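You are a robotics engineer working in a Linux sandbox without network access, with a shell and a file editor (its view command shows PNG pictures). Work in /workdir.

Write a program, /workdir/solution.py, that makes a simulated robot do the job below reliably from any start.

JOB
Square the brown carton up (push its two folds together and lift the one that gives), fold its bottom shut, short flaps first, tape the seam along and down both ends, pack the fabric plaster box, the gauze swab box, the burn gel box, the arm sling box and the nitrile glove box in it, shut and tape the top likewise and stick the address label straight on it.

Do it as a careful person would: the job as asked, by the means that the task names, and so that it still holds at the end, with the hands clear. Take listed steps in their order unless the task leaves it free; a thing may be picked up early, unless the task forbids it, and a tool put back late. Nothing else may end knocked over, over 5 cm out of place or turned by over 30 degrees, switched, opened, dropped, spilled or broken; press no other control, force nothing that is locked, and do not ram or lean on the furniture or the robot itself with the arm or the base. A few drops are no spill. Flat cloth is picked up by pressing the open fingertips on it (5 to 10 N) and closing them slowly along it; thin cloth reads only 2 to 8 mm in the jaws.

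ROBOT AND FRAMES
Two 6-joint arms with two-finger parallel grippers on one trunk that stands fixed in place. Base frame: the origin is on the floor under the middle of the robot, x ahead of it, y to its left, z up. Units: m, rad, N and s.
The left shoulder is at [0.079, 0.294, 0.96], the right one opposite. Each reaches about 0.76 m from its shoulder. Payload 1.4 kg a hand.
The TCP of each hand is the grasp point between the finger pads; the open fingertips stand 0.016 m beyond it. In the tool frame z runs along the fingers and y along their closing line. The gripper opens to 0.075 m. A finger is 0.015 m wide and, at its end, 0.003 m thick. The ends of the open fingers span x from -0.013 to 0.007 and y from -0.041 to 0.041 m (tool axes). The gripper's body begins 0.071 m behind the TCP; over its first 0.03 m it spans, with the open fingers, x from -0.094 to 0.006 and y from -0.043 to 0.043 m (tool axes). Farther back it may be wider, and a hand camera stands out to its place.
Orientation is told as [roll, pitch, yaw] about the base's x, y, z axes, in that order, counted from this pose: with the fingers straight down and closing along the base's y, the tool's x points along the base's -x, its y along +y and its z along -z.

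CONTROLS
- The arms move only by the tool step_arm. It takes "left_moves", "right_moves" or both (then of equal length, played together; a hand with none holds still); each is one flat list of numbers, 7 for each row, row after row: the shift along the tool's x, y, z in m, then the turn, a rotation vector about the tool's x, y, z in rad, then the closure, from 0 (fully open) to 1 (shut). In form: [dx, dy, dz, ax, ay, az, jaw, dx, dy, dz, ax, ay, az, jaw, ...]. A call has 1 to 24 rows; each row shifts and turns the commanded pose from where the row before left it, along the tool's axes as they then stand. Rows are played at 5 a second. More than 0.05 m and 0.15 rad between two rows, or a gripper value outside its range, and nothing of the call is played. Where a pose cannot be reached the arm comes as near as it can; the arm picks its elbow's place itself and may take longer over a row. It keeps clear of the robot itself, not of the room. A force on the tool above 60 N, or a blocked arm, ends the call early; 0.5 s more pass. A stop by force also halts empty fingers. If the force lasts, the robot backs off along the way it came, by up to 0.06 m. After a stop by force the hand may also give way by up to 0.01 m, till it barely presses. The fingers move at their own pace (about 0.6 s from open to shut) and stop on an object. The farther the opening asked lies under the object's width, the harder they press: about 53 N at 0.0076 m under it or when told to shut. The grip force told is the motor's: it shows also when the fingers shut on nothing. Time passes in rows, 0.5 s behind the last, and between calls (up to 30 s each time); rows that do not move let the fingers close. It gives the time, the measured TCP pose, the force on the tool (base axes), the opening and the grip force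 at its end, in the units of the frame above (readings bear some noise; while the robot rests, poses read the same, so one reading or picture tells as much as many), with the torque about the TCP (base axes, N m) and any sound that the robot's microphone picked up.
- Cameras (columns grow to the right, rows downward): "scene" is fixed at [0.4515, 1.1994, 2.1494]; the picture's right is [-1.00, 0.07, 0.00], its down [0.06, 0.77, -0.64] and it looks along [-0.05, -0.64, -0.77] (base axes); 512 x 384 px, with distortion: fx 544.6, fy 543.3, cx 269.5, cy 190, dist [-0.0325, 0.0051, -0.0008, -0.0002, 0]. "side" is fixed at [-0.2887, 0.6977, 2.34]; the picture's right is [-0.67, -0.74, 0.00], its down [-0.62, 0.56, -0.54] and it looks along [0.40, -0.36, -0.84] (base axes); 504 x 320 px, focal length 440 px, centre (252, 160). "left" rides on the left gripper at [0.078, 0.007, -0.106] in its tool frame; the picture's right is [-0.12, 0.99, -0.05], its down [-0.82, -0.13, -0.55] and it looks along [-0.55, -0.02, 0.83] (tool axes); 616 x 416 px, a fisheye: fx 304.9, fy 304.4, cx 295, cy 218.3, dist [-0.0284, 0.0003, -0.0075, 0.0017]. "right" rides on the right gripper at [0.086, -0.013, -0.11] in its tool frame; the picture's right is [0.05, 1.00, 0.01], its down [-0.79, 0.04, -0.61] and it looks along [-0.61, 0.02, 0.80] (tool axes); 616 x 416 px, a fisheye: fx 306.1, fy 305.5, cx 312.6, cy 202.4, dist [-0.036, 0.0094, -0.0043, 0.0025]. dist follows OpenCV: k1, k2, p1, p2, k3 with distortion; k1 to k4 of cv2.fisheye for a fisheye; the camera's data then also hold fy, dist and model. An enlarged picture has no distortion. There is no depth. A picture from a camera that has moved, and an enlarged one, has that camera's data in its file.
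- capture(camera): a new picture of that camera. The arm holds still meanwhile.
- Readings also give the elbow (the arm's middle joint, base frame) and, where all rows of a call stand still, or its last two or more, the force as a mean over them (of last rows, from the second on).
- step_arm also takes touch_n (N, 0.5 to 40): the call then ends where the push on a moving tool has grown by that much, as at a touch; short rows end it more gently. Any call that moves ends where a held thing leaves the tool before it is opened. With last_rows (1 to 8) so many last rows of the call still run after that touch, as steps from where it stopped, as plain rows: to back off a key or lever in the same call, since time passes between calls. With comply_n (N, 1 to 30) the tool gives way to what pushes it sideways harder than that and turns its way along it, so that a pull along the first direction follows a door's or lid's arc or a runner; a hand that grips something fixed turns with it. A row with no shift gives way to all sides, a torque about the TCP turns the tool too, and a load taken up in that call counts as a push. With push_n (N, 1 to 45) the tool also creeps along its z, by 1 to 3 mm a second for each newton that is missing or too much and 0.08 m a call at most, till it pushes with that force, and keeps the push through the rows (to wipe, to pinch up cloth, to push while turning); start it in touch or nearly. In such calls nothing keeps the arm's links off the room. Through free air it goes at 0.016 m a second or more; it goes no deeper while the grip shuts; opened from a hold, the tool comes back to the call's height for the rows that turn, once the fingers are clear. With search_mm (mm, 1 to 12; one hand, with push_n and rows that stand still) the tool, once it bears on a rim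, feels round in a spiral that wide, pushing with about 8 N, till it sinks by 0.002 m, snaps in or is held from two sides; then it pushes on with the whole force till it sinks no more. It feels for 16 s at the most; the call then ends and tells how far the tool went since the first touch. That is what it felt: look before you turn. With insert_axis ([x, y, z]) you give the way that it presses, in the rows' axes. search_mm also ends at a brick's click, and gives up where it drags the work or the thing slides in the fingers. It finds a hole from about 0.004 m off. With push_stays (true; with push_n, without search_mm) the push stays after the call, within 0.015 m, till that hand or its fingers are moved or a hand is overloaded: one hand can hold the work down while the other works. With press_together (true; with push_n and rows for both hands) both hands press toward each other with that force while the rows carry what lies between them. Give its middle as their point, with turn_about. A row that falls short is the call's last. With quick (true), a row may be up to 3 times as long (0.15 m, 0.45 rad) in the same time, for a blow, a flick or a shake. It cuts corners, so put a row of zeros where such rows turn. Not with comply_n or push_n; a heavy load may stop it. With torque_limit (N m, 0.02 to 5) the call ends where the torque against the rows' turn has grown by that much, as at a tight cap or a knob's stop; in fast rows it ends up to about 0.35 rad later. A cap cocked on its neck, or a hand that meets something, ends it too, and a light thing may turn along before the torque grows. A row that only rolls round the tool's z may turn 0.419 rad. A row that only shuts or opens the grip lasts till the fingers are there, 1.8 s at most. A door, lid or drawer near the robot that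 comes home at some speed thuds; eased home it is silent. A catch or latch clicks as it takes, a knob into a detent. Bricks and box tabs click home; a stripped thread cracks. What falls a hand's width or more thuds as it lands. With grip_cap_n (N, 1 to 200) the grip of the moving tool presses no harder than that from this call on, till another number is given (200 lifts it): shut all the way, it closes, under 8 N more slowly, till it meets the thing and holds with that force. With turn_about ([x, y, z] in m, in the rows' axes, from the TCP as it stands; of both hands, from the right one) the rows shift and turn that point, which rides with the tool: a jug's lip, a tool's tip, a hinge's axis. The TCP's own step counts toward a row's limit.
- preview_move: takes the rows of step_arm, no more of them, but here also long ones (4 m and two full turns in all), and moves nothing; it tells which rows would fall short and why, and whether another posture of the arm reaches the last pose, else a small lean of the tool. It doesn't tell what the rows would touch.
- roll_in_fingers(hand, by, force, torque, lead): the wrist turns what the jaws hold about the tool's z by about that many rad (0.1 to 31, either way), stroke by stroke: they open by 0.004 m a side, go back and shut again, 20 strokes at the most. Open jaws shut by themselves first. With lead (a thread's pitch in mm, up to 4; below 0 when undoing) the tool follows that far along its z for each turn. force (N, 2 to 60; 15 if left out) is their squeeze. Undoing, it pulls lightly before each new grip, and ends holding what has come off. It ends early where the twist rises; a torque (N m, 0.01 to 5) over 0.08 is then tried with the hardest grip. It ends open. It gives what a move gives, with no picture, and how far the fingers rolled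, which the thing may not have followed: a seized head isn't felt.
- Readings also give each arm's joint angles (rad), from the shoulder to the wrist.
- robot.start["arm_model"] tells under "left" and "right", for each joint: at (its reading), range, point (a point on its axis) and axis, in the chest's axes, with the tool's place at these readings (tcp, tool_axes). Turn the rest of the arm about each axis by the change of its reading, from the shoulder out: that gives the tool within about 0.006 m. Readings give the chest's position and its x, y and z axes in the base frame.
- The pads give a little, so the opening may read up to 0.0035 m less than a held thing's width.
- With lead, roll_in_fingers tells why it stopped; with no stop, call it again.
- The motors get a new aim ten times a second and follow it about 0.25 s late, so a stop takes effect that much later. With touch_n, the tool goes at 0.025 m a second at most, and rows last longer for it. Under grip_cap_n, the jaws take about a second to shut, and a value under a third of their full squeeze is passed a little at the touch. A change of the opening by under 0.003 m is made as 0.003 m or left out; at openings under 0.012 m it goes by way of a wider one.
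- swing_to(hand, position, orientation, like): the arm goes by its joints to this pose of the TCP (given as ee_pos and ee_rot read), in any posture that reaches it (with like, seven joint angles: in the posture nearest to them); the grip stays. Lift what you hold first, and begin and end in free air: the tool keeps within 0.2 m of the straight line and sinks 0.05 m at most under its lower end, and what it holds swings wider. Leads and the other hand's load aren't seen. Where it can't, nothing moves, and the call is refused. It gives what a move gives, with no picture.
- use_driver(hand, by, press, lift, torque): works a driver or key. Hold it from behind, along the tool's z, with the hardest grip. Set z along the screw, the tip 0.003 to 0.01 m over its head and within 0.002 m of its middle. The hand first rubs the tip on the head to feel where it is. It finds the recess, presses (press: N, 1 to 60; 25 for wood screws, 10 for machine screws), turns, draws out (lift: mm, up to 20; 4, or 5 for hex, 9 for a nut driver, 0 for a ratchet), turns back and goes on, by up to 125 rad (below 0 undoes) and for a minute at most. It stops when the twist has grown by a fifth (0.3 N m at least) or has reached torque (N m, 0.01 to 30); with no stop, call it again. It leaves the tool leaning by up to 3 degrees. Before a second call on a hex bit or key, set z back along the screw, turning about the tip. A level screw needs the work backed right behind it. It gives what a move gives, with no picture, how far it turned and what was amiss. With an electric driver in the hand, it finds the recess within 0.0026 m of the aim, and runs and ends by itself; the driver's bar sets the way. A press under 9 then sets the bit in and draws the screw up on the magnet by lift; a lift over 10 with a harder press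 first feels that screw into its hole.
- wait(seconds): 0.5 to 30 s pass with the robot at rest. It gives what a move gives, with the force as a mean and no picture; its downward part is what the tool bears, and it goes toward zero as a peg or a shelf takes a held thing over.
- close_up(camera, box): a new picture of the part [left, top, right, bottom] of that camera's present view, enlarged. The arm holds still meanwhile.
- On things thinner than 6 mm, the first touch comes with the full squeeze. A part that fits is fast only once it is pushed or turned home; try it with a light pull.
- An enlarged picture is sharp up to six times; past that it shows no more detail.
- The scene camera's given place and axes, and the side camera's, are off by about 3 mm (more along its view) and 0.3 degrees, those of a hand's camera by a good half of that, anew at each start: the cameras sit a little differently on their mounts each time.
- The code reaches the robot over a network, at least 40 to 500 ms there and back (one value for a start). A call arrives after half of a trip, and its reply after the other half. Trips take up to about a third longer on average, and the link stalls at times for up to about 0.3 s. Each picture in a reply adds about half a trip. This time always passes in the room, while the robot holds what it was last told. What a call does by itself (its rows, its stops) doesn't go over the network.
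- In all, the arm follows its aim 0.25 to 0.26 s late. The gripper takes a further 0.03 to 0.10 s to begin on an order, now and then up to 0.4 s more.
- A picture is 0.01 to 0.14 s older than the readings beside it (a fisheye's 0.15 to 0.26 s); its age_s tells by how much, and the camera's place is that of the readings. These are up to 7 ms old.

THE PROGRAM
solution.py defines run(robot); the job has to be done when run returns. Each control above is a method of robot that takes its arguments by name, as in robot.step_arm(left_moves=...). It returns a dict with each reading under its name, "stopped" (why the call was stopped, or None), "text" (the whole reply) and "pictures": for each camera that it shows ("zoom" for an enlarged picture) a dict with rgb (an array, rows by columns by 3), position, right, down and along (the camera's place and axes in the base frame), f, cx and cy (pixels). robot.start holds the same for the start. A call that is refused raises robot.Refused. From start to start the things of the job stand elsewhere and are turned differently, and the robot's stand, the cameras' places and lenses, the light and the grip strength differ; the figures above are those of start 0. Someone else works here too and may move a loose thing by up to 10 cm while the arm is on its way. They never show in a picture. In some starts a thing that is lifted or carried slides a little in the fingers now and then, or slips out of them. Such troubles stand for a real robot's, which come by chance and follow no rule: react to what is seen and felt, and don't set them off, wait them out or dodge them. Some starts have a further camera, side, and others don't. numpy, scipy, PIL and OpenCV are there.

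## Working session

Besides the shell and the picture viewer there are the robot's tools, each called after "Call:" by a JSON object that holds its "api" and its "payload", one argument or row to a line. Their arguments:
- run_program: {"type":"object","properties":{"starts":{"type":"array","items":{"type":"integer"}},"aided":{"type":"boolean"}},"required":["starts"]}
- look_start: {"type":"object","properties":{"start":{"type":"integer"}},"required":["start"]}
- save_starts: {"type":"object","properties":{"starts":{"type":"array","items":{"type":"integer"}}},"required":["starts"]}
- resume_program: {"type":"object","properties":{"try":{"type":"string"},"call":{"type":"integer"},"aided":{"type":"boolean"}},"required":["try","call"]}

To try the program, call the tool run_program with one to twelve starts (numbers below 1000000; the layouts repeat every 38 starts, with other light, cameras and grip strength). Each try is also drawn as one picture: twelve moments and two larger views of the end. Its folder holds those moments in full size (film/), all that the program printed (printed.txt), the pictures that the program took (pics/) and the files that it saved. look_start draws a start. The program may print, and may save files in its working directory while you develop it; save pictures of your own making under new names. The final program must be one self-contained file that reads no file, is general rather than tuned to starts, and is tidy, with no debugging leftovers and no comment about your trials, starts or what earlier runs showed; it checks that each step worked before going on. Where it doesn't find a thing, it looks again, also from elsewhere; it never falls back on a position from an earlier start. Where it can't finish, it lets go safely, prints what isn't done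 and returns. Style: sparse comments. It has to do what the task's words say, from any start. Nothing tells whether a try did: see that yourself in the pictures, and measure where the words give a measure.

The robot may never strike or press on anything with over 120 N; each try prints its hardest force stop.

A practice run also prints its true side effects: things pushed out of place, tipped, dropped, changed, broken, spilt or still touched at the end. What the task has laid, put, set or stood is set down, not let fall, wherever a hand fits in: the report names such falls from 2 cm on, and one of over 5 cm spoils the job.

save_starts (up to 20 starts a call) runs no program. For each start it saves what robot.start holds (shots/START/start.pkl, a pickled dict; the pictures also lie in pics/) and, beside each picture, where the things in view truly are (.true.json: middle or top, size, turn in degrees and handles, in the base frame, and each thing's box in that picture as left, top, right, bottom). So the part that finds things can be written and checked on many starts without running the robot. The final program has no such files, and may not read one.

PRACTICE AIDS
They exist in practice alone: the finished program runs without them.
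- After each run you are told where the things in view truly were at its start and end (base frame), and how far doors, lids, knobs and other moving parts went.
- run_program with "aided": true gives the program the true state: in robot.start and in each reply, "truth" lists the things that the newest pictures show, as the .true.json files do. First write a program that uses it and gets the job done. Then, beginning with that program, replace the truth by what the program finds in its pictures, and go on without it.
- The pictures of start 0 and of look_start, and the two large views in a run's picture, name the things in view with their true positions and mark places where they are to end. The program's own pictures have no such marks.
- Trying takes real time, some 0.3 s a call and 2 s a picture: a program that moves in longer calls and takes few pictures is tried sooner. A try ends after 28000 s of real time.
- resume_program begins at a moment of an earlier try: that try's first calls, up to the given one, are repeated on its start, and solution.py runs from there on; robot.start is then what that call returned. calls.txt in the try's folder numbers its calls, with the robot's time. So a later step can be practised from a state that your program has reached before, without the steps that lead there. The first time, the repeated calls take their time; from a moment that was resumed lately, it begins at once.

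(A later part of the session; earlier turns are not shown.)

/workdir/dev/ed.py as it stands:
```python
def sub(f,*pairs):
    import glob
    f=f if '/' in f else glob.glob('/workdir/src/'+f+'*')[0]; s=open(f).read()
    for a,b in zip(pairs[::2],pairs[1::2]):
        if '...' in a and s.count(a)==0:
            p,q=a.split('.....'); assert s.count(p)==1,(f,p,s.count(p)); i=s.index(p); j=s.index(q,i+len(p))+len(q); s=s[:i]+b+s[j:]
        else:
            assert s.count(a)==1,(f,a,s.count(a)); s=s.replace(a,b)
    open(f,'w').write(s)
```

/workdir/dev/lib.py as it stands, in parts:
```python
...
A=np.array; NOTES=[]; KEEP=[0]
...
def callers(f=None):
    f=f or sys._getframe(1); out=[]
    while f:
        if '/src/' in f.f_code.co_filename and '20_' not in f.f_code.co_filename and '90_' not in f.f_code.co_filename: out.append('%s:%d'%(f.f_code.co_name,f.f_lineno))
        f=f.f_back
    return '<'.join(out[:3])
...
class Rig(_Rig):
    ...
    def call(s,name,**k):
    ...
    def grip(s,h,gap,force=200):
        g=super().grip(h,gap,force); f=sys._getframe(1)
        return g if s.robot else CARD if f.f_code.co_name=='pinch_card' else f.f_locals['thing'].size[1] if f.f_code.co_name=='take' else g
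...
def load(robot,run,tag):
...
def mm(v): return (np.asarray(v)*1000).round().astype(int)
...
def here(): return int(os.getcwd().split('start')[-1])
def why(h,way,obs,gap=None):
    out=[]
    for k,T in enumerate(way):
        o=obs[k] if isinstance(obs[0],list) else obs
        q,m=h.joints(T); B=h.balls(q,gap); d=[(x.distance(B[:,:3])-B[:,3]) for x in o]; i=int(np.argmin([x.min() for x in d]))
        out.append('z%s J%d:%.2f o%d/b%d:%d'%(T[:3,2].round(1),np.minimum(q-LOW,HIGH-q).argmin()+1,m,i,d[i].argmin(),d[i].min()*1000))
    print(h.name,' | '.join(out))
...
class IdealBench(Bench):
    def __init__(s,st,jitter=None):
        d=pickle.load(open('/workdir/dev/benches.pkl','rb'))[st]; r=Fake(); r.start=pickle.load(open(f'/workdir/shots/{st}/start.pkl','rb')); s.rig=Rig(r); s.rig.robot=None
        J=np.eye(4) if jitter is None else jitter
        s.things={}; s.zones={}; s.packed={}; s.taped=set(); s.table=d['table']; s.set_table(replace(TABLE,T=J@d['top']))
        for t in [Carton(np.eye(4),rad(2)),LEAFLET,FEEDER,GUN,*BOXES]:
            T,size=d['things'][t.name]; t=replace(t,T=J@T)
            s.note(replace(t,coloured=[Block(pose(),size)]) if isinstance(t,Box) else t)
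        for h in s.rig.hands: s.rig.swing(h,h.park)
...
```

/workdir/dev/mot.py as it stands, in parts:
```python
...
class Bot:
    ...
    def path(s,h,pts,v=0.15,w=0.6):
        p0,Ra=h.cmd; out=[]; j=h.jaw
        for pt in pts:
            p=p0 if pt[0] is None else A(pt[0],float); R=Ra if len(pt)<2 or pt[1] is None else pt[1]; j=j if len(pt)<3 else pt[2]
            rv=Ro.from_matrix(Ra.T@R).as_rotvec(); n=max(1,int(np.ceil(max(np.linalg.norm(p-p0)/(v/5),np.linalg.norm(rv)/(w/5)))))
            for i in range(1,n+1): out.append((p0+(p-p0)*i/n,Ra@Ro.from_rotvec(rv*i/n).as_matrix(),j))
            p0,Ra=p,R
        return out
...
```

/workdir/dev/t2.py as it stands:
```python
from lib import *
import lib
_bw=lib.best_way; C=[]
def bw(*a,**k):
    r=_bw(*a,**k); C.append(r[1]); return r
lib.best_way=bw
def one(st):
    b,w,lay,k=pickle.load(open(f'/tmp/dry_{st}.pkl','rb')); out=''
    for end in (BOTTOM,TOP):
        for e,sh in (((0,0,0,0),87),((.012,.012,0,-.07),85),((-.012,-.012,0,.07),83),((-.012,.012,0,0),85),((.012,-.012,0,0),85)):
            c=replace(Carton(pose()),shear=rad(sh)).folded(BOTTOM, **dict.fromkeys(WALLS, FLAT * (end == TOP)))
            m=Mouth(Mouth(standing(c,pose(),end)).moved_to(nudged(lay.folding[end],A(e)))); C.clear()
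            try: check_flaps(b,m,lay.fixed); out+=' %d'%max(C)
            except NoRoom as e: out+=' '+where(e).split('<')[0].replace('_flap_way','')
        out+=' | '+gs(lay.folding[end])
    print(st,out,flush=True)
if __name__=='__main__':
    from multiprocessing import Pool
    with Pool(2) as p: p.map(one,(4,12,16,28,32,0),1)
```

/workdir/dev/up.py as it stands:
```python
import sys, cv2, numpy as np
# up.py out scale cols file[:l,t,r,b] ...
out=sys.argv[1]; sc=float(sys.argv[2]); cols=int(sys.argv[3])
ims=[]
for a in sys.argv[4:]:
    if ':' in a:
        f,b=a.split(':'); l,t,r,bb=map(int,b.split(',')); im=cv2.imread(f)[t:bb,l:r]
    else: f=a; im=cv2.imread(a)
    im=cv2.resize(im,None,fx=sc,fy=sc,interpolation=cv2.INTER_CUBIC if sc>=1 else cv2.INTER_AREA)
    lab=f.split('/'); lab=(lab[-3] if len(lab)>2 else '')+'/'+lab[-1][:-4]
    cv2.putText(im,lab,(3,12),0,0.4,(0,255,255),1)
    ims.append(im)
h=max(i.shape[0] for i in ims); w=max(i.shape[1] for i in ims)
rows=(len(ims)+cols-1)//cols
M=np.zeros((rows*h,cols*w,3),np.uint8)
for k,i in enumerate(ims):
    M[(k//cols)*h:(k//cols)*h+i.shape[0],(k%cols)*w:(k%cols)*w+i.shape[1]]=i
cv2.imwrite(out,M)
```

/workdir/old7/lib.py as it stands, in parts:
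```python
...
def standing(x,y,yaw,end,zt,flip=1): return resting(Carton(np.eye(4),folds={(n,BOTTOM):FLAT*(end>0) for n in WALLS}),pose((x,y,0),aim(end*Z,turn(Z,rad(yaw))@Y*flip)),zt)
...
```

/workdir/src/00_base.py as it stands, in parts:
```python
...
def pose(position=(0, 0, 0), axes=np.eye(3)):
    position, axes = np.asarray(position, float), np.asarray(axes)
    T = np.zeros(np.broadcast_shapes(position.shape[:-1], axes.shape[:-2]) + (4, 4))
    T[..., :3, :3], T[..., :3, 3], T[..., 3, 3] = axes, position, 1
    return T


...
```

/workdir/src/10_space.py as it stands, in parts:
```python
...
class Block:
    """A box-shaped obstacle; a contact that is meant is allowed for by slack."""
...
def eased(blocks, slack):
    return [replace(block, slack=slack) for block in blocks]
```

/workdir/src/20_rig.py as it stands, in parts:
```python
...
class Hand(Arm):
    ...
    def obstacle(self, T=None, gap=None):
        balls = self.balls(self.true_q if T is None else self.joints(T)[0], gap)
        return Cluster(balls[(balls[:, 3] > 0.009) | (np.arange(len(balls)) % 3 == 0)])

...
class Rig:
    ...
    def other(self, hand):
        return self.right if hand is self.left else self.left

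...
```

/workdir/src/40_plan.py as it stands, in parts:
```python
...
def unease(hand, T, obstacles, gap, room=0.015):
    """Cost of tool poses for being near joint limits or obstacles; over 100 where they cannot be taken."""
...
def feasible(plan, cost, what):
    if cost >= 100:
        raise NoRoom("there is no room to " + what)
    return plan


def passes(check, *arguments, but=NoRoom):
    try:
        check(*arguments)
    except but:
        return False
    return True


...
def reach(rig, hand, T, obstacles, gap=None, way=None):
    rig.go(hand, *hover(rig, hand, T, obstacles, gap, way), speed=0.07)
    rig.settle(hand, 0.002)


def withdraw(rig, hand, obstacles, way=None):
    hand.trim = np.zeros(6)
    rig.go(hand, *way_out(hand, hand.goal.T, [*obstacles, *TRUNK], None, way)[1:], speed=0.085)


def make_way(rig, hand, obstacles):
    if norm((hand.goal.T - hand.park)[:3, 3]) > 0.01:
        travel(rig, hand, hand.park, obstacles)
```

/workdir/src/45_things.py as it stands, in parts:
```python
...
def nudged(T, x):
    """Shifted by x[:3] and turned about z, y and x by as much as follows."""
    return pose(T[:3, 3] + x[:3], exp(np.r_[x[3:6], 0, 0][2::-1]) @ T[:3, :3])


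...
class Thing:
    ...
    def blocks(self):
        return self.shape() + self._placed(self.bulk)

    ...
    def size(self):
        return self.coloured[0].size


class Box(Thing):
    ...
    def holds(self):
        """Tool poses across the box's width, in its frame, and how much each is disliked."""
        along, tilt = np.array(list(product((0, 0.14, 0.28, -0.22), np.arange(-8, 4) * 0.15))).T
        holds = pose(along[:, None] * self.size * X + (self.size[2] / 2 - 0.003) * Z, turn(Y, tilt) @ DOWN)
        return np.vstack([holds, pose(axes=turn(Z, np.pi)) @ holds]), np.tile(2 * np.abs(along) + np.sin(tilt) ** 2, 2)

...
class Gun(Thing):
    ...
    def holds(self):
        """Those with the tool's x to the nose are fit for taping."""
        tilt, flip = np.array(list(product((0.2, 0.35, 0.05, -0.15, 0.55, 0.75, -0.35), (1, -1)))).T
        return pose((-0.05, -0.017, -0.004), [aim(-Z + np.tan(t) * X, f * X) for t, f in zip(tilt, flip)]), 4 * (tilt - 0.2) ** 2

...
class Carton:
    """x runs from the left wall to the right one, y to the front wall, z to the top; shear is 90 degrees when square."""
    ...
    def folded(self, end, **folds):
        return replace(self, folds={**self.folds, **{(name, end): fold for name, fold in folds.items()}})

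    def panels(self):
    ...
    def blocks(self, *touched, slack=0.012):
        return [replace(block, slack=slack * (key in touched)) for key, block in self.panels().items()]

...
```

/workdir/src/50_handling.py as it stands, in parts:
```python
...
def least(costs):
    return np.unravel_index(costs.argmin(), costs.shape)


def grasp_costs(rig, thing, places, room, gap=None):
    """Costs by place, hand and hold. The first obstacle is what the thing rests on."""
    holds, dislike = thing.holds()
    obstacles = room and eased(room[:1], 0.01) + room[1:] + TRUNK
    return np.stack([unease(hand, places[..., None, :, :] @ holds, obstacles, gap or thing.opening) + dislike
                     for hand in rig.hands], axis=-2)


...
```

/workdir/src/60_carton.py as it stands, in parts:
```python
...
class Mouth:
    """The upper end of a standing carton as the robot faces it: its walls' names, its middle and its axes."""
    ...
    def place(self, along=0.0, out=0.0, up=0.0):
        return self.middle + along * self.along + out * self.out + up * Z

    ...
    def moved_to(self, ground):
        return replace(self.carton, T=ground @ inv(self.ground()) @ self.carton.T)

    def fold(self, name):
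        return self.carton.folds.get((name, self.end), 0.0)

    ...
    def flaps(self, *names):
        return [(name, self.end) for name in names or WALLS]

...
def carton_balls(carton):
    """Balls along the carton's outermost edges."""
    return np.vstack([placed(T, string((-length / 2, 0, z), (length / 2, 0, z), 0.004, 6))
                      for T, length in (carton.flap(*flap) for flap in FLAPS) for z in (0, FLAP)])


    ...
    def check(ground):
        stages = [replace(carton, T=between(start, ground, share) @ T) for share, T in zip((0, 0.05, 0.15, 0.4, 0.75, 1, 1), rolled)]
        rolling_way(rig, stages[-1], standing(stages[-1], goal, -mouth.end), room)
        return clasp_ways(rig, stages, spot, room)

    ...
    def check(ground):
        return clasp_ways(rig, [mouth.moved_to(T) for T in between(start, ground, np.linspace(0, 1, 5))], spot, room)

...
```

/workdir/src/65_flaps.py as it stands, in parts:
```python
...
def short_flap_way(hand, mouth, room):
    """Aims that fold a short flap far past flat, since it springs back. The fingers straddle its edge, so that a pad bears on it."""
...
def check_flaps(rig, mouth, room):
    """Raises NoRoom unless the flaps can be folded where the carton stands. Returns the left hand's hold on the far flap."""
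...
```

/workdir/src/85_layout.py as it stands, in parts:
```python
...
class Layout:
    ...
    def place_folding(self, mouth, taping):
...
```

Call:
{"api": "resume_program", "payload": {
  "try": "098_start42",
  "call": 208,
  "aided": true
}}

```text
start 42: the program ran to its end; ended at 375 s after 42 calls; force stops 0; side effects: none; picture: runs/104_start42/film.png
truly, at the start (base frame, m): brown carton middle [0.399, 0.068, 0.748], turned -91.0 degrees; fabric plaster box middle [0.258, 0.229, 0.759], turned 97.0 degrees; brown carton inside top [0.354, 0.069, 0.825], turned -91.0 degrees; gauze swab box middle [0.282, -0.409, 0.765], turned 115.0 degrees; burn gel box middle [0.331, 0.382, 0.761], turned -41.0 degrees; arm sling box middle [0.424, 0.222, 0.761], turned -150.0 degrees; nitrile glove box middle [0.502, -0.455, 0.762], turned 55.0 degrees; address label middle [0.531, 0.31, 0.821], turned -91.0 degrees; brown carton left bottom flap middle [0.315, 0.105, 0.754], turned to 0.0 degrees (shut 90.0, open 0.0); brown carton front bottom flap middle [0.31, 0.07, 0.748], turned to 0.0 degrees (shut 90.0, open 0.0); brown carton left wall middle [0.4, 0.103, 0.754], turned to 2.0 degrees (shut 90.0, open 0.0); red tape gun middle [0.412, -0.28, 0.775], turned 10.0 degrees; brown carton left top flap middle [0.484, 0.101, 0.754], turned to 0.0 degrees (shut 90.0, open 0.0); brown carton front top flap middle [0.487, 0.066, 0.748], turned to 0.0 degrees (shut 90.0, open 0.0); brown carton back bottom flap middle [0.306, -0.079, 0.757], turned to 0.0 degrees (shut 90.0, open 0.0); brown carton back wall middle [0.395, -0.082, 0.757], turned to 178.0 degrees (shut 90.0, open 0.0)
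truly, at the end (base frame, m): brown carton middle [0.423, 0.036, 0.873], turned 132.0 degrees; fabric plaster box middle [0.275, 0.3, 0.759], turned 90.0 degrees; brown carton inside top [0.366, -0.015, 0.917], turned 132.0 degrees; gauze swab box middle [0.249, -0.398, 0.765], turned 90.0 degrees; burn gel box middle [0.331, 0.382, 0.761], turned -41.0 degrees; arm sling box middle [0.433, 0.338, 0.761], turned 119.0 degrees; nitrile glove box middle [0.502, -0.455, 0.762], turned 55.0 degrees; address label middle [0.531, 0.31, 0.821], turned -91.0 degrees; brown carton right bottom flap middle [0.313, 0.041, 0.927], turned to 78.7 degrees (shut 90.0, open 0.0); brown carton left bottom flap middle [0.415, -0.067, 0.924], turned to 82.5 degrees (shut 90.0, open 0.0); brown carton back bottom flap middle [0.303, -0.064, 0.961], turned to -4.9 degrees (shut 90.0, open 0.0); brown carton front bottom flap middle [0.424, 0.037, 0.961], turned to -1.4 degrees (shut 90.0, open 0.0); brown carton right wall middle [0.289, 0.07, 0.873], turned to 87.5 degrees (shut 90.0, open 0.0); brown carton left wall middle [0.439, -0.096, 0.873], turned to 87.5 degrees (shut 90.0, open 0.0); brown carton back wall middle [0.305, -0.062, 0.873], turned to 92.5 degrees (shut 90.0, open 0.0); brown carton left top flap middle [0.439, -0.096, 0.788], turned to -0.0 degrees (shut 90.0, open 0.0)
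truly, parts that move: brown carton left bottom flap turns from 90 (shut) to 0 (open) degrees: 0 at the start, 0 to 136.2 on the way, 82.5 at the end; brown carton front bottom flap turns from 90 (shut) to 0 (open) degrees: 0 at the start, -2.8 to 0 on the way, -1.4 at the end; brown carton left wall turns from 90 (shut) to 0 (open) degrees: 2 at the start, 2 to 90 on the way, 87.5 at the end; brown carton left top flap turns from 90 (shut) to 0 (open) degrees: 0 at the start, 0 to 0 on the way, -0 at the end; brown carton front top flap turns from 90 (shut) to 0 (open) degrees: 0 at the start, 0 to 1.3 on the way, 1.3 at the end; brown carton back bottom flap turns from 90 (shut) to 0 (open) degrees: 0 at the start, -4.9 to 0 on the way, -4.9 at the end; brown carton back wall turns from 90 (shut) to 0 (open) degrees: 178 at the start, 90 to 178 on the way, 92.5 at the end; brown carton right bottom flap turns from 90 (shut) to 0 (open) degrees: -0 at the start, -0 to 130.8 on the way, 78.7 at the end
FAILED fold the bottom's short flaps 250 trace done play:198<withdraw:187<fold_short_flaps:48
```

```bash
cd /workdir && cat >> dev/lib.py <<'EOF'
def explain():
    _bw=globals()['best_way']
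    def bw(h,st,gap,*a,**k):
        way,c=_bw(h,st,gap,*a,**k)
        if c>100:
            bad=[i for i,T in enumerate(way) if unease(h,T[None],st[i][1],gap)[0]>100]; print(callers(),round(c),'stations',bad,'of',len(st),[len(s[0]) for s in st] if not way else '','nobs',len(st[0][1]))
            if bad: why(h,[way[i] for i in bad[-2:]],[st[i][1] for i in bad[-2:]],gap)
        return way,c
    globals()['best_way']=bw
EOF
cat > dev/t1.py <<'EOF'
from lib import *
import lib
explain()
for st,end,e,sh in ((12,1,(0,0,0,0),87),(32,1,(.012,-.012,0,0),85),(4,-1,(-.012,-.012,0,.07),83),(4,1,(-.012,-.012,0,.07),83)):
    b,w,lay,k=pickle.load(open(f'/tmp/dry_{st}.pkl','rb'))
    c=replace(Carton(pose()),shear=rad(sh)).folded(BOTTOM, **dict.fromkeys(WALLS, FLAT * (end == TOP)))
    m=Mouth(Mouth(standing(c,pose(),end)).moved_to(nudged(lay.folding[end],A(e))))
    passes(check_flaps,b,m,lay.fixed); print(m.near,m.left)
print(list(c.panels()))
EOF
dev/py t1.py
```

```text
short_flap_way:29<check_flaps:99<passes:89 122 stations [10] of 11  nobs 23
left z[ 0.4 -0.  -0.9] J6:0.23 o14/b21:0
front right
short_flap_way:29<check_flaps:99<passes:89 121 stations [10] of 11  nobs 23
left z[ 0.4  0.1 -0.9] J6:0.28 o10/b107:0
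front right
short_flap_way:29<check_flaps:99<passes:89 124 stations [10] of 11  nobs 23
left z[ 0.4 -0.  -0.9] J6:0.08 o20/b20:0
front left
edge_way:65<check_flaps:97<passes:89 10004 stations [0] of 4  nobs 23
right z[ 0.9  0.2 -0.2] J3:0.01 o13/b11:10
front right
['front', ('front', -1), ('front', 1), 'right', ('right', -1), ('right', 1), 'back', ('back', -1), ('back', 1), 'left', ('left', -1), ('left', 1)]
```

```bash
cd /workdir && cat > dev/t3.py <<'EOF'
from ed import sub
sub('65','''def short_flap_way(hand, mouth, room):''','''def short_flap_way(hand, mouth, room, neighbours):''',
'''    name, folds = mouth.left if hand.side > 0 else mouth.right, rad(np.arange(-10, 141, 15).clip(None, 135))
    folds[0] += min(mouth.fold(name), 0)
    fence = Block(pose(mouth.place(-0.1 * hand.side, 0, 0.25), aim(Z, mouth.along)), (0.2, 0.28, 0.42))
''','''    name = mouth.left if hand.side > 0 else mouth.right
    folds = SHORT_FOLDS + min(mouth.fold(name), 0) * (SHORT_FOLDS < 0)
''',
'''    for flap, fold in zip(flaps, folds):
        tip_first''','''    for flap, fold, neighbour in zip(flaps, folds, neighbours):
        tip_first''',
'''fence, *mouth.folded(fold).blocks(*mouth.flaps(), slack=0.008)]''','''neighbour, *eased(mouth.folded(fold).blocks(), 0.008)]''',
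'''def fold_short_flaps(rig, bench):
    """Both at once, so that the carton stays put."""
    mouth, room = Mouth(bench.carton), bench.room(Carton)
    ways = {hand: short_flap_way(hand, mouth, room) for hand in rig.hands}
''','''def short_flap_ways(rig, mouth, room):
    left, right = rig.hands
    left_half = Block(pose(mouth.place(0.1, 0, 0.25), aim(Z, mouth.along)), (0.2, 0.28, 0.42))
    way = short_flap_way(right, mouth, room, [left_half] * len(SHORT_FOLDS))
    return {left: short_flap_way(left, mouth, room, [right.obstacle(goal.T, STRADDLE) for goal in way]), right: way}


def fold_short_flaps(rig, bench):
    """Both at once, so that the carton stays put."""
    mouth = Mouth(bench.carton)
    ways = short_flap_ways(rig, mouth, bench.room(Carton))
''',
'''    for hand in rig.hands:
        short_flap_way(hand, mouth, room)
''','''    short_flap_ways(rig, mouth, room)
''',
'''STRADDLE = 0.03
''','''STRADDLE = 0.03
SHORT_FOLDS = rad(np.r_[-10:126:15, 135])
''')
sub('85','''    def place_folding(self, mouth, taping):''','''    def place_folding(self, mouth, taping, leeway=0.01):''',
'''        def check(ground):
            hold = check_flaps''','''        def check(ground):
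            check_flaps(self.rig, Mouth(mouth.moved_to(nudged(ground, leeway * vec(-1, -1, 0, 5)))), self.fixed)
            hold = check_flaps''',
'''        return self.place(carton_balls(mouth.carton), liking, check, 0.035)''','''        try:
            return self.place(carton_balls(mouth.carton), liking, check, 0.035)
        except NoRoom:
            return self.place_folding(feasible(mouth, 100 * (not leeway), "fold the flaps"), taping, 0)''')
EOF
dev/py t3.py; dev/py t1.py;  dev/py t2.py
```

```text
front right
front right
front left
edge_way:72<check_flaps:104<passes:89 10004 stations [0] of 4  nobs 23
right z[ 0.9  0.2 -0.2] J3:0.01 o13/b11:10
front right
['front', ('front', -1), ('front', 1), 'right', ('right', -1), ('right', 1), 'back', ('back', -1), ('back', 1), 'left', ('left', -1), ('left', 1)]
4  18 17 18 17 18 | 36,-1,40 18 17 edge_way:72 17 19 | 40,-14,15
12  18 17 18 17 18 | 40,-8,30 18 18 21 19 19 | 40,-8,30
16  19 18 18 18 18 | 43,3,40 19 19 21 19 20 | 43,-3,35
28  17 17 17 17 17 | 41,-8,25 18 18 21 19 19 | 41,-11,25
32  17 17 17 17 17 | 44,-11,20 18 19 20 19 19 | 44,-6,30
0  18 18 18 18 18 | 44,0,35 19 19 20 19 19 | 44,5,35
```

```bash
cd /workdir && grep -n "TROUBLE\|SOUND\|stopped\|== " runs/098_start56/log.txt | cut -c1-170 | head -50; echo;  grep -v "carton" runs/098_start56/log.txt | awk '$1>=90 && $1<=135' | cut -c1-170
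```

```text
2:== 0 make room call 66 t=73 real 260 cpu 64
6:99 TEXT travel:149<hover:176<lay:57 stopped in row 14 (left hand): the held thing left the tool; the commanded pose is now the measured one
7:99 stopped stopped in row 14 (left hand): the held thing left the tool; the commanded pose is now the measured one travel:149<hover:176<lay:57
8:99 TROUBLE a move was stopped: stopped in row 14 (left hand): the held thing left the tool; the commanded pose is now the measured one play:214<travel:149<hover:176<lay
10:== 1 lay the tape gun ready call 112 t=181 real 372 cpu 76
13:== 2 square the carton call 136 t=221 real 416 cpu 77
16:== 3 make room call 167 t=283 real 485 cpu 81
17:== 4 stand the carton up call 167 t=283 real 485 cpu 81
20:== 5 fold the bottom's short flaps call 187 t=331 real 535 cpu 85
24:== 6 fold the bottom's long flaps call 221 t=403 real 604 cpu 90
31:== 7 tape the bottom call 270 t=503 real 752 cpu 94
42:396 SOUND snap
46:== 8 make room call 416 t=745 real 1104 cpu 107
47:== 9 turn the carton over call 416 t=745 real 1104 cpu 107
54:== 10 pack the boxes call 484 t=918 real 1269 cpu 132
58:== 11 pack the boxes call 510 t=970 real 1326 cpu 134
61:521 SOUND crack
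62:521 TROUBLE the burn gel box was not gripped take:45<fetch:139<bring:147<pack_one:39<persist:28
67:547 TROUBLE the burn gel box was not gripped take:45<fetch:139<bring:147<pack_one:39<persist:28
72:572 TROUBLE the burn gel box was not gripped take:45<fetch:139<bring:147<pack_one:39<persist:28

91 SEE fabric  confirm:174<take:42 lesc 71/61 d 1,1,0/1 ERR [-5  3  1]/0 tilt0
99 TEXT travel:149<hover:176<lay:57 stopped in row 14 (left hand): the held thing left the tool; the commanded pose is now the measured one
99 stopped stopped in row 14 (left hand): the held thing left the tool; the commanded pose is now the measured one travel:149<hover:176<lay:57
99 TROUBLE a move was stopped: stopped in row 14 (left hand): the held thing left the tool; the commanded pose is now the measured one play:214<travel:149<hover:176<lay:5
116 SEE tape gu confirm:174<take:42 scsi 55/92 d -1,1,0/0 ERR [-5  2 -2]/0 tilt0
129 SEE tape gu see_held:190<lay:58 scsile 65/88 d 5,1,1/0 ERR [-4  2  0]/0 tilt1
```

```bash
cd /workdir && dev/who 098_start56 92 112 120; awk '$1>=505 && $1<=550' runs/098_start56/log.txt | cut -c1-150;  dev/who 098_start56 512 523 120; echo; awk '$1>=440 && $1<=520' runs/098_start73/log.txt | cut -c1-150; dev/who 098_start73 445 490 120
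```

```text
92 travel:149 l[273 376 814] g75.0 F[-0.6 0.1 -1.4] e[2 -1 1]
93 reach:181 l[265 374 767] g75.0 F[-0.5 0.1 -1.3] e[3 -1 0]
94 reach:182 l[265 372 766] g75.0 F[-0.5 -0. -1.1] e[4 1 2]
95 reach:182 l[268 373 766] g75.0 F[-0.4 -0. -0.9] e[0 1 1]
96 take:44 l[269 373 766] g46.2 F[-0.3 -0. -0.7] e[0 1 1]
97 take:47 l[272 373 781] g46.2 F[0.1 0. -0.4] e[-4 0 1]
98 withdraw:187 l[271 373 805] g46.2 F[0.1 -0. -0.4] e[-2 0 1]
99 travel:149 stopped in row 14 (left hand): the held thing left the tool; the commanded pose is now the measured one l[
101 passes:89 l[482 427 831] g0.0 F[0.1 0.1 -0.2] e[0 0 0] r[161 -428 1023] g58.0 F[0.1 0.8 0.9] e[-1 -2 -1]
102 withdraw:187 r[160 -429 1035] g58.0 F[0.1 0.1 0.6] e[-4 1 -2]
103 withdraw:187 l[481 424 839] g0.0 F[-0. -0. -0.] e[2 1 4]
104 travel:149 r[161 -434 1023] g58.0 F[-0.4 0.4 1.3] e[-2 2 -3]
105 swing_to travel:147 
106 travel:149 l[182 505 1022] g0.0 F[-0.5 -0.3 1.7] e[2 0 -2]
512 SEE carton pack_one:32 scsi 48/67 d 1,0,-1/0 sh=87 bb=77 fb=89 lb=89 rb=87 ERR -5,4,6/0 sh87 bb=90
517 SEE burn ge confirm:174<take:42 scle 79/72 d 0,1,1/0 ERR [-6  4  1]/0 tilt0
521 SOUND crack
521 TROUBLE the burn gel box was not gripped take:45<fetch:139<bring:147<pack_one:39<persist:28
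531 SEE carton review:198 scsi 46/67 d 0,-1,-2/0 sh=87 bb=70 fb=87 lb=86 rb=86
533 GAUGE review:200 ft=0(0?) rt=1(0?) bt=-1(-1?) lt=-2(-1?)
539 SEE carton pack_one:32 scsi 49/69 d 0,0,-1/0 sh=87 bb=70 fb=87 lb=86 rb=86
543 SEE burn ge confirm:174<take:42 scle 60/47 d -2,0,0/-1 ERR [-10   3   1]/0 tilt0
547 TROUBLE the burn gel box was not gripped take:45<fetch:139<bring:147<pack_one:39<persist:28
513 travel:139 l[443 44 924] g75.0 F[0.2 0.1 0.3] e[0 -1 -2]
515 travel:149 l[310 463 811] g75.0 F[0.1 0.2 -0.3] e[1 0 0]
518 travel:149 l[313 465 813] g75.0 F[-0.1 -0.5 1.5] e[-1 -1 -2]
519 reach:181 l[309 491 770] g75.0 F[-0.3 -0.4 1. ] e[3 1 1]
520 reach:182 l[311 492 771] g75.0 F[-0.2 -0.1 0.3] e[0 0 1]
521 take:44 crack l[314 494 772] g24.9 F[-0.2 -0. -0.2] e[-2 -2 -1]
523 passes:89 l[314 494 772] g24.6 F[-0.1 0. -0.5] e[0 0 0] r[166 -437 1022] g0.0 F[1.3 -1. -1.6] e[-4 2 0]

441 SEE carton pack_one:32 scle 55/76 d 0,0,0/0 sh=88 bb=89 fb=90 lb=89 rb=90
445 SEE nitrile confirm:174<take:42 scsi 71/59 d 0,-2,0/0 ERR [-3  0 -2]/0 tilt0
451 TEXT travel:149<hover:176<lay:57 stopped in row 9 (left hand): the held thing left the tool; the commanded pose is now the measured one
451 stopped stopped in row 9 (left hand): the held thing left the tool; the commanded pose is now the measured one travel:149<hover:176<lay:57
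451 TROUBLE a move was stopped: stopped in row 9 (left hand): the held thing left the tool; the commanded pose is now the measured one play:214<travel
460 SEE carton review:198 scle 53/69 d 0,0,0/0 sh=88 bb=90 fb=90 lb=89 rb=90
462 GAUGE review:200 ft=0(0?) rt=0(0?) bt=-1(-1?) lt=1(0?)
468 SEE carton pack_one:32 scle 55/70 d 0,0,0/0 sh=88 bb=90 fb=90 lb=89 rb=90
473 SEE fabric  confirm:174<take:42 risc 63/61 d -2,3,-1/0 ERR [-2  1 -3]/0 tilt0
485 SEE fabric  see_held:190<lay:58 scri 62/45 d 0,2,-2/-1 ERR [-1 -2 -2]/0 tilt17
496 SEE carton pack_one:32 scle 54/64 d 0,0,0/0 sh=88 bb=90 fb=90 lb=89 rb=90 ERR -2,1,-2/0 sh88 
500 SEE burn ge confirm:174<take:42 rile 72/63 d 0,-5,0/0 ERR [-2 -6 -4]/0 tilt0
510 SEE burn ge see_held:190<lay:58 ri 37/63 d 3,0,-3/-1 ERR [-1  1  4]/0 tilt1
446 travel:149 l[508 405 817] g74.9 F[0. -0.1 0.5] e[-3 0 0]
447 reach:181 l[495 424 774] g74.9 F[-0. -0. -0.3] e[0 0 0]
448 take:44 l[492 424 771] g43.2 F[-0.2 0.3 -0.9] e[3 -1 3]
449 take:47 l[492 424 785] g43.2 F[-0.5 0.2 -0.9] e[3 -1 4]
450 withdraw:187 l[494 425 809] g43.2 F[-0.4 0.2 -0.8] e[1 -2 4]
451 travel:149 stopped in row 9 (left hand): the held thing left the tool; the commanded pose is now the measured one l[
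453 passes:89 l[563 313 879] g8.4 F[0.1 0. -0.2] e[0 0 0] r[143 -445 1022] g49.9 F[-0.4 -0.1 0.4] e[1 1 0]
454 withdraw:187 r[145 -446 1034] g49.9 F[0.2 -0.3 0.3] e[-4 4 -2]
455 withdraw:187 l[558 309 884] g0.0 F[0.5 -0.1 -1.9] e[3 2 7]
456 travel:149 r[148 -444 1024] g49.9 F[0.1 0.5 1.4] e[-2 3 -4]
457 swing_to travel:147 
458 travel:149 l[199 498 1021] g0.0 F[-0.1 -0. -0.3] e[0 2 -1]
469 travel:139 r[149 -443 1023] g74.9 F[0.3 0.1 0.7] e[-3 2 -3]
471 travel:149 r[579 -428 818] g74.9 F[-1.1 -0. 1.9] e[-2 3 -5]
474 travel:149 r[565 -426 835] g74.9 F[-1.1 -0.3 1.3] e[1 3 -2]
475 reach:181 r[594 -427 771] g74.9 F[-1.6 -0.1 2.1] e[-1 5 -4]
476 reach:182 r[593 -421 764] g74.9 F[-1.4 0.1 2.2] e[0 -2 3]
477 reach:182 r[591 -423 763] g74.9 F[-1.2 -0.2 1.1] e[2 0 4]
478 reach:182 r[589 -423 763] g74.9 F[-1.2 -0.2 0.7] e[4 1 4]
479 take:44 r[590 -423 764] g44.9 F[-1.3 -0.2 0.9] e[3 1 3]
480 take:47 r[592 -424 782] g44.9 F[-0.7 -0.3 1. ] e[0 1 0]
481 withdraw:187 r[601 -431 812] g44.9 F[-1. -0. 1.8] e[-2 4 -7]
483 travel:149 r[516 25 952] g44.9 F[-3.5 -3.2 3.2] e[0 3 -1]
486 travel:149 r[521 30 930] g44.9 F[-0.3 -0.6 0.2] e[1 4 1]
487 reach:181 r[529 40 786] g44.9 F[-0. -0.6 0.3] e[-1 7 2]
488 reach:182 r[529 46 784] g44.9 F[0.2 -0.6 0.1] e[-1 0 3]
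489 reach:182 r[527 47 781] g44.9 F[0.9 0. -1.1] e[1 0 6]
490 reach:182 r[524 45 783] g44.9 F[0.5 -0.2 -1.5] e[5 2 4]
```

```bash
cd /workdir && ls runs/098_start56 | head -30 | tr '\n' ' '; grep -n "^ *52[01]\b" runs/098_start56/calls.txt | cut -c1-400; grep -h "take:4[34]" runs/0[89]*/who.txt runs/1*/who.txt | grep -o " g[0-9.]*" | tr -d ' g' | sort -n | tr '\n' ' '; grep -l crack runs/*/log.txt; grep -h -B1 crack runs/087_start45/who.txt | cut -c1-150; python3 dev/up.py view/a.png 1 1 runs/098_start56/fit/517.jpg runs/098_start56/fit/543.jpg
```

```text
calls.txt ck_0.pkl ck_1.pkl ck_10.pkl ck_11.pkl ck_2.pkl ck_3.pkl ck_4.pkl ck_5.pkl ck_6.pkl ck_7.pkl ck_8.pkl ck_9.pkl ck_cal.pkl film film.png fit log.txt pics printed.txt s_100_scene.png s_522_scene.png s_548_scene.png s_573_scene.png solution.py views.pkl who.txt 520:520 986.7 s step_arm
521:521 992.4 s step_arm
0.0 0.0 0.5 21.7 21.7 21.7 21.7 21.7 21.7 21.7 21.7 21.8 21.8 21.8 21.8 21.8 21.8 21.8 21.8 21.8 21.8 21.8 21.8 21.8 21.8 21.8 21.8 21.8 21.8 21.8 21.8 21.8 21.8 21.8 21.8 21.8 21.9 21.9 21.9 21.9 21.9 21.9 21.9 21.9 21.9 21.9 21.9 22.0 22.0 22.0 24.4 24.9 24.9 27.7 28.1 30.2 30.7 31.2 31.2 31.3 31.3 31.4 31.7 31.8 31.9 32.0 32.2 32.7 33.2 33.2 33.9 36.9 37.2 38.4 43.2 43.4 43.7 44.0 44.4 44.7 44.8 44.8 44.9 44.9 45.2 45.3 45.4 46.0 46.0 46.2 46.2 46.2 46.5 46.5 46.5 46.7 47.2 47.2 47.3 47.6 48.0 48.0 48.4 48.4 48.7 48.7 49.0 49.0 49.0 49.1 49.1 49.3 49.6 49.6 49.7 50.2 50.2 50.3 50.7 51.0 51.1 51.1 52.0 52.2 52.4 52.4 52.8 53.5 58.0 58.0 58.0 58.0 58.6 59.5 59.9 59.9 59.9 59.9 59.9 60.0 60.0 60.0 60.2 60.2 60.2 61.2 74.6 74.6 74.6 74.6 74.8 74.8 74.8 74.8 74.8 74.8 74.8 74.8 74.8 74.9 74.9 74.9 74.9 74.9 74.9 74.9 74.9 74.9 74.9 74.9 74.9 74.9 74.9 74.9 74.9 74.9 74.9 74.9 74.9 74.9 74.9 74.9 75.0 75.0 75.0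 75.0 75.0 75.0 75.0 75.0 75.0 75.0 75.0 75.0 75.0 75.0 75.0 75.0 75.0 75.0 75.0 75.0 75.0 75.0 75.0 75.0 75.0 75.0 75.0 75.1 75.1 75.1 75.1 75.1 75.1 75.1 75.1 75.1 75.1 runs/087_start45/log.txt
runs/098_start56/log.txt
76 step_arm reach:168<take:42<put_aside:107  l[475  13 763] g74.9 F[ 0.4 -0.  -1. ] e[ 4 -4  4]
77 step_arm take:43<put_aside:107<passes:80 crack l[477  12 765] g28.1 F[ 0.2  0.1 -0.6] e[ 2 -3  2]
--
446 step_arm reach:168<take:42<fetch:116  l[414 219 762] g74.9 F[-0.2 -0.1 -0.4] e[0 1 2]
447 step_arm take:43<fetch:116<bring:124 crack l[416 218 763] g38.4 F[-0.3 -0.2  0. ] e[-1  2  0]
```

View /workdir/view/a.png

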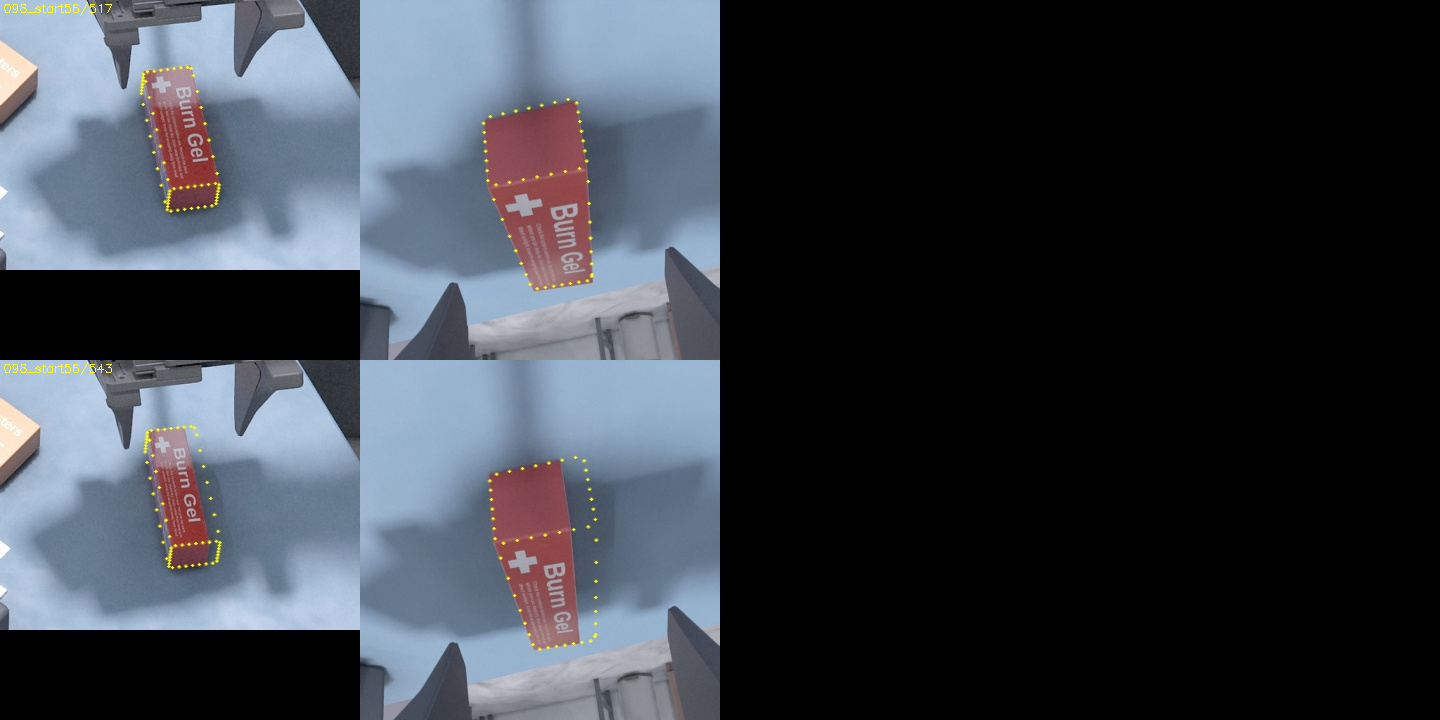

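```bash
cd /workdir && cat > solution.py <<'EOF'
import os,sys
for k in ("OMP_NUM_THREADS","OPENBLAS_NUM_THREADS"): os.environ[k]="1"
sys.path.insert(0,"/workdir/dev")
from main import *
def run(robot):
    b,w,lay=load(robot,'098_start%d'%here(),'0')
    for box in w.boxes:
        c=grasp_costs(b,box,box.T,w.room(box))
        if c.min()>100: continue
        k=least(c); h,hold=b.hands[k[0]],box.holds()[0][k[1]]
        make_way(b,b.other(h),w.room()); reach(b,h,box.T@hold,w.room(),0.075)
        b.grip(h,box.size[1]+0.009)
        def jaw(gaps,cap):
            r=b.call('step_arm',**{h.name+'_moves':[x for g in gaps for x in (0,0,0,0,0,0,1-g/.075)]},grip_cap_n=cap)
            return '%g:%.1f/%.1f%s'%(cap,h.gap*1000,r[h.name+'_finger_force'],r.get('heard') or '')
        out=[jaw(list(np.repeat(box.size[1]+np.arange(.006,-.0061,-.003),2))+[0,0],3)]
        for cap in (5,7,9,11,13,16,20,25,30,40):
            out.append(jaw([0,0],cap))
            if 'crack' in out[-1]: break
        print(box.name[:6],mm(box.size[1]),*out)
        b.grip(h,0.075); withdraw(b,h,w.room())
EOF
```

```text
(no output)
```

Call:
{"api": "resume_program", "payload": {
  "try": "098_start56",
  "call": 66
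}}

```text
start 56: the program ran to its end; ended at 211 s after 61 calls; force stops 0; side effects: rc plasters broken; rc swabs broken; rc burn gel broken; rc sling broken; rc gloves broken; picture: runs/105_start56/film.png
truly, at the start (base frame, m): brown carton middle [0.392, 0.218, 0.747], turned -71.0 degrees; fabric plaster box middle [0.274, 0.37, 0.757], turned -168.0 degrees; brown carton inside top [0.35, 0.203, 0.823], turned -71.0 degrees; gauze swab box middle [0.685, -0.18, 0.763], turned 3.0 degrees; burn gel box middle [0.318, 0.488, 0.759], turned 90.0 degrees; arm sling box middle [0.524, -0.27, 0.759], turned -15.0 degrees; nitrile glove box middle [0.25, 0.49, 0.76], turned -78.0 degrees; address label middle [0.501, 0.555, 0.82], turned -49.0 degrees; brown carton back bottom flap middle [0.357, 0.047, 0.756], turned to 0.0 degrees (shut 90.0, open 0.0); brown carton back wall middle [0.441, 0.077, 0.756], turned to 178.0 degrees (shut 90.0, open 0.0); brown carton front bottom flap middle [0.308, 0.189, 0.747], turned to 0.0 degrees (shut 90.0, open 0.0); brown carton left bottom flap middle [0.3, 0.223, 0.753], turned to 0.0 degrees (shut 90.0, open 0.0); brown carton left wall middle [0.38, 0.251, 0.753], turned to 2.0 degrees (shut 90.0, open 0.0); brown carton left top flap middle [0.461, 0.279, 0.753], turned to 0.0 degrees (shut 90.0, open 0.0); brown carton back top flap middle [0.525, 0.106, 0.756], turned to 0.0 degrees (shut 90.0, open 0.0); brown carton front top flap middle [0.476, 0.247, 0.747], turned to 0.0 degrees (shut 90.0, open 0.0)
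truly, at the end (base frame, m): brown carton middle [0.392, 0.218, 0.747], turned -71.0 degrees; fabric plaster box middle [0.274, 0.369, 0.757], turned -169.0 degrees; brown carton inside top [0.35, 0.203, 0.823], turned -71.0 degrees; gauze swab box middle [0.686, -0.183, 0.763], turned 2.0 degrees; burn gel box middle [0.318, 0.488, 0.759], turned 90.0 degrees; arm sling box middle [0.524, -0.27, 0.759], turned -15.0 degrees; nitrile glove box middle [0.252, 0.489, 0.76], turned -79.0 degrees; address label middle [0.501, 0.555, 0.82], turned -49.0 degrees; red tape gun middle [0.534, -0.088, 0.774], turned 10.0 degrees; brown carton back top flap middle [0.525, 0.106, 0.756], turned to 0.0 degrees (shut 90.0, open 0.0); brown carton back wall middle [0.441, 0.077, 0.756], turned to 178.0 degrees (shut 90.0, open 0.0); brown carton back bottom flap middle [0.357, 0.047, 0.756], turned to 0.0 degrees (shut 90.0, open 0.0); brown carton left bottom flap middle [0.3, 0.223, 0.753], turned to 0.0 degrees (shut 90.0, open 0.0); brown carton left wall middle [0.38, 0.251, 0.753], turned to 2.0 degrees (shut 90.0, open 0.0); carton leaflet middle [0.709, 0.229, 0.877], turned -75.0 degrees; label feeder middle [0.527, 0.578, 0.782], turned -49.0 degrees
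truly, parts that move: brown carton back bottom flap turns from 90 (shut) to 0 (open) degrees: 0 at the start, 0 to 0 on the way, 0 at the end; brown carton back wall turns from 90 (shut) to 0 (open) degrees: 178 at the start, 178 to 178 on the way, 178 at the end; brown carton front bottom flap turns from 90 (shut) to 0 (open) degrees: 0 at the start, 0 to 0 on the way, 0 at the end; brown carton left bottom flap turns from 90 (shut) to 0 (open) degrees: 0 at the start, 0 to 0 on the way, 0 at the end; brown carton left wall turns from 90 (shut) to 0 (open) degrees: 2 at the start, 2 to 2 on the way, 2 at the end; brown carton left top flap turns from 90 (shut) to 0 (open) degrees: 0 at the start, 0 to 0 on the way, 0 at the end; brown carton back top flap turns from 90 (shut) to 0 (open) degrees: 0 at the start, 0 to 0 on the way, 0 at the end; brown carton front top flap turns from 90 (shut) to 0 (open) degrees: 0 at the start, 0 to 0 on the way, 0 at the end
nitril 46 3:45.6/3.4 5:45.6/3.0 7:42.0/6.9crack
arm sl 49 3:49.0/5.7 5:49.0/5.3 7:49.0/5.0 9:46.5/6.4 11:45.4/7.7crack
burn g 33 3:32.5/3.2 5:32.5/3.9 7:32.5/4.0 9:31.4/5.8 11:30.5/8.1 13:27.4/10.1crack
fabric 48 3:47.6/2.2 5:40.0/0.0crack
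gauze  53 3:49.0/3.5 5:49.0/4.5 7:44.8/4.8crack
```

```bash
cd /workdir && cat > solution.py <<'EOF'
import os,sys
for k in ("OMP_NUM_THREADS","OPENBLAS_NUM_THREADS"): os.environ[k]="1"
sys.path.insert(0,"/workdir/dev")
from main import *
def run(robot):
    b,w,lay=load(robot,'098_start%d'%here(),'0')
    box=w.gun
    c=grasp_costs(b,box,box.T,w.room(box))
    k=least(c); h,hold=b.hands[k[0]],box.holds()[0][k[1]]
    make_way(b,b.other(h),w.room()); reach(b,h,box.T@hold,w.room(),0.06)
    s=[1]
    def jaw(gaps,cap,dz=0):
        s[0]*=-1; t=b.t
        r=b.call('step_arm',**{h.name+'_moves':[x for g in gaps for x in (0,0,dz*s[0],0,0,0,1-g/.075)]},**({'grip_cap_n':cap} if cap else {}))
        return '%.1f/%.1f'%(h.gap*1000,r[h.name+'_finger_force'])
    for cap in (2,5,7.9):
        out=[]
        for g in (.026,.03,.034,.038,.041,.044,.047,.05,.053,.056,.06,.065):
            jaw([g,g],200); out.append(jaw([0],cap,.001)); s[0]*=-1
        print(cap,*out,'then',jaw([0],0),jaw([0],0))
        out=[]
        for g in (.026,.03,.04,.05,.06,.075,.075,.075):
            jaw([g,g],200); t=b.t; out.append(jaw([0],cap)+'(%.1fs)'%(b.t-t)+jaw([0,0],0))
        print('  whole',*out)
    print('raise',*[jaw([0,0],c) for c in (3,4,5,6,7,8,9,11,13,16,20,10,5,3)])
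    b.grip(h,0.06); withdraw(b,h,w.room())
EOF
```

```text
(no output)
```

Call:
{"api": "resume_program", "payload": {
  "try": "098_start56",
  "call": 66
}}

```text
start 56: the program ran to its end; ended at 362 s after 170 calls; force stops 0; side effects: none; picture: runs/106_start56/film.png
truly, at the start (base frame, m): brown carton middle [0.392, 0.218, 0.747], turned -71.0 degrees; fabric plaster box middle [0.274, 0.37, 0.757], turned -168.0 degrees; brown carton inside top [0.35, 0.203, 0.823], turned -71.0 degrees; gauze swab box middle [0.685, -0.18, 0.763], turned 3.0 degrees; burn gel box middle [0.318, 0.488, 0.759], turned 90.0 degrees; arm sling box middle [0.524, -0.27, 0.759], turned -15.0 degrees; nitrile glove box middle [0.25, 0.49, 0.76], turned -78.0 degrees; address label middle [0.501, 0.555, 0.82], turned -49.0 degrees; brown carton back bottom flap middle [0.357, 0.047, 0.756], turned to 0.0 degrees (shut 90.0, open 0.0); brown carton back wall middle [0.441, 0.077, 0.756], turned to 178.0 degrees (shut 90.0, open 0.0); brown carton front bottom flap middle [0.308, 0.189, 0.747], turned to 0.0 degrees (shut 90.0, open 0.0); brown carton left bottom flap middle [0.3, 0.223, 0.753], turned to 0.0 degrees (shut 90.0, open 0.0); brown carton left wall middle [0.38, 0.251, 0.753], turned to 2.0 degrees (shut 90.0, open 0.0); brown carton left top flap middle [0.461, 0.279, 0.753], turned to 0.0 degrees (shut 90.0, open 0.0); brown carton back top flap middle [0.525, 0.106, 0.756], turned to 0.0 degrees (shut 90.0, open 0.0); brown carton front top flap middle [0.476, 0.247, 0.747], turned to 0.0 degrees (shut 90.0, open 0.0)
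truly, at the end (base frame, m): brown carton middle [0.392, 0.218, 0.747], turned -71.0 degrees; fabric plaster box middle [0.274, 0.37, 0.757], turned -168.0 degrees; brown carton inside top [0.35, 0.203, 0.823], turned -71.0 degrees; gauze swab box middle [0.685, -0.18, 0.763], turned 3.0 degrees; burn gel box middle [0.318, 0.488, 0.759], turned 90.0 degrees; arm sling box middle [0.524, -0.27, 0.759], turned -15.0 degrees; nitrile glove box middle [0.25, 0.49, 0.76], turned -78.0 degrees; address label middle [0.501, 0.555, 0.82], turned -49.0 degrees; red tape gun middle [0.542, -0.089, 0.774], turned 11.0 degrees; brown carton right bottom flap middle [0.373, 0.015, 0.749], turned to -0.0 degrees (shut 90.0, open 0.0); brown carton right wall middle [0.453, 0.043, 0.749], turned to 2.0 degrees (shut 90.0, open 0.0); brown carton back wall middle [0.441, 0.077, 0.756], turned to 178.0 degrees (shut 90.0, open 0.0); brown carton back bottom flap middle [0.357, 0.047, 0.756], turned to 0.0 degrees (shut 90.0, open 0.0); brown carton back top flap middle [0.525, 0.106, 0.756], turned to 0.0 degrees (shut 90.0, open 0.0); brown carton front bottom flap middle [0.308, 0.189, 0.747], turned to 0.0 degrees (shut 90.0, open 0.0); brown carton front top flap middle [0.476, 0.247, 0.747], turned to 0.0 degrees (shut 90.0, open 0.0)
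truly, parts that move: brown carton back bottom flap turns from 90 (shut) to 0 (open) degrees: 0 at the start, 0 to 0 on the way, 0 at the end; brown carton back wall turns from 90 (shut) to 0 (open) degrees: 178 at the start, 178 to 178 on the way, 178 at the end; brown carton front bottom flap turns from 90 (shut) to 0 (open) degrees: 0 at the start, 0 to 0 on the way, 0 at the end; brown carton left bottom flap turns from 90 (shut) to 0 (open) degrees: 0 at the start, 0 to 0 on the way, 0 at the end; brown carton left wall turns from 90 (shut) to 0 (open) degrees: 2 at the start, 2 to 2 on the way, 2 at the end; brown carton left top flap turns from 90 (shut) to 0 (open) degrees: 0 at the start, 0 to 0 on the way, 0 at the end; brown carton back top flap turns from 90 (shut) to 0 (open) degrees: 0 at the start, 0 to 0 on the way, 0 at the end; brown carton front top flap turns from 90 (shut) to 0 (open) degrees: 0 at the start, 0 to 0 on the way, 0 at the end
2 22.1/5.5 21.8/19.7 22.1/4.4 29.1/0.0 23.0/0.0 26.9/0.0 37.8/0.0 37.8/0.0 35.0/0.0 40.9/0.1 44.0/0.1 49.0/0.0 then 33.9/0.0 22.1/14.6
  whole 22.1/5.2(1.9s)22.1/5.1 22.1/5.0(2.2s)22.1/5.2 22.1/5.4(2.7s)22.1/5.4 22.1/5.2(3.5s)22.1/5.2 22.1/5.1(3.6s)22.1/4.3 22.1/4.9(4.5s)22.1/5.6 22.1/5.2(5.1s)22.1/5.0 22.1/4.4(4.4s)22.1/5.2
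5 22.1/5.3 21.8/19.7 22.1/5.5 21.8/9.2 26.0/0.1 35.0/0.0 37.8/0.0 28.0/0.1 37.5/0.1 22.1/0.0 47.0/0.0 47.3/0.6 then 26.3/0.1 22.1/5.3
  whole 22.1/5.4(1.8s)22.1/5.4 22.1/4.9(2.3s)22.1/5.0 22.1/4.2(2.4s)22.1/4.1 22.1/20.4(2.9s)22.1/5.2 22.1/4.7(3.6s)22.1/4.5 22.1/3.9(4.6s)22.1/4.1 22.1/5.0(4.5s)22.1/4.1 22.1/4.9(4.6s)22.1/5.2
7.9 22.1/19.5 22.1/9.7 22.1/0.3 28.0/0.0 22.1/9.7 26.0/0.2 22.1/14.9 32.2/0.1 44.2/0.2 38.1/0.0 51.2/0.1 50.1/0.0 then 35.3/0.0 22.1/9.2
  whole 22.1/9.8(1.2s)22.1/10.3 22.1/10.3(2.1s)22.1/10.0 22.1/9.8(2.8s)22.1/10.0 22.1/10.3(3.5s)22.1/10.3 22.1/10.5(3.9s)22.1/10.3 22.1/10.3(4.9s)22.1/9.9 22.1/7.3(4.6s)22.1/7.4 22.1/5.3(4.4s)22.1/5.1
raise 22.1/5.4 22.1/5.5 22.1/6.0 22.1/5.2 22.1/5.6 22.1/5.6 22.1/5.5 22.1/15.2 22.1/14.5 22.1/14.7 22.1/19.8 22.1/10.7 22.1/5.4 22.1/5.1
```

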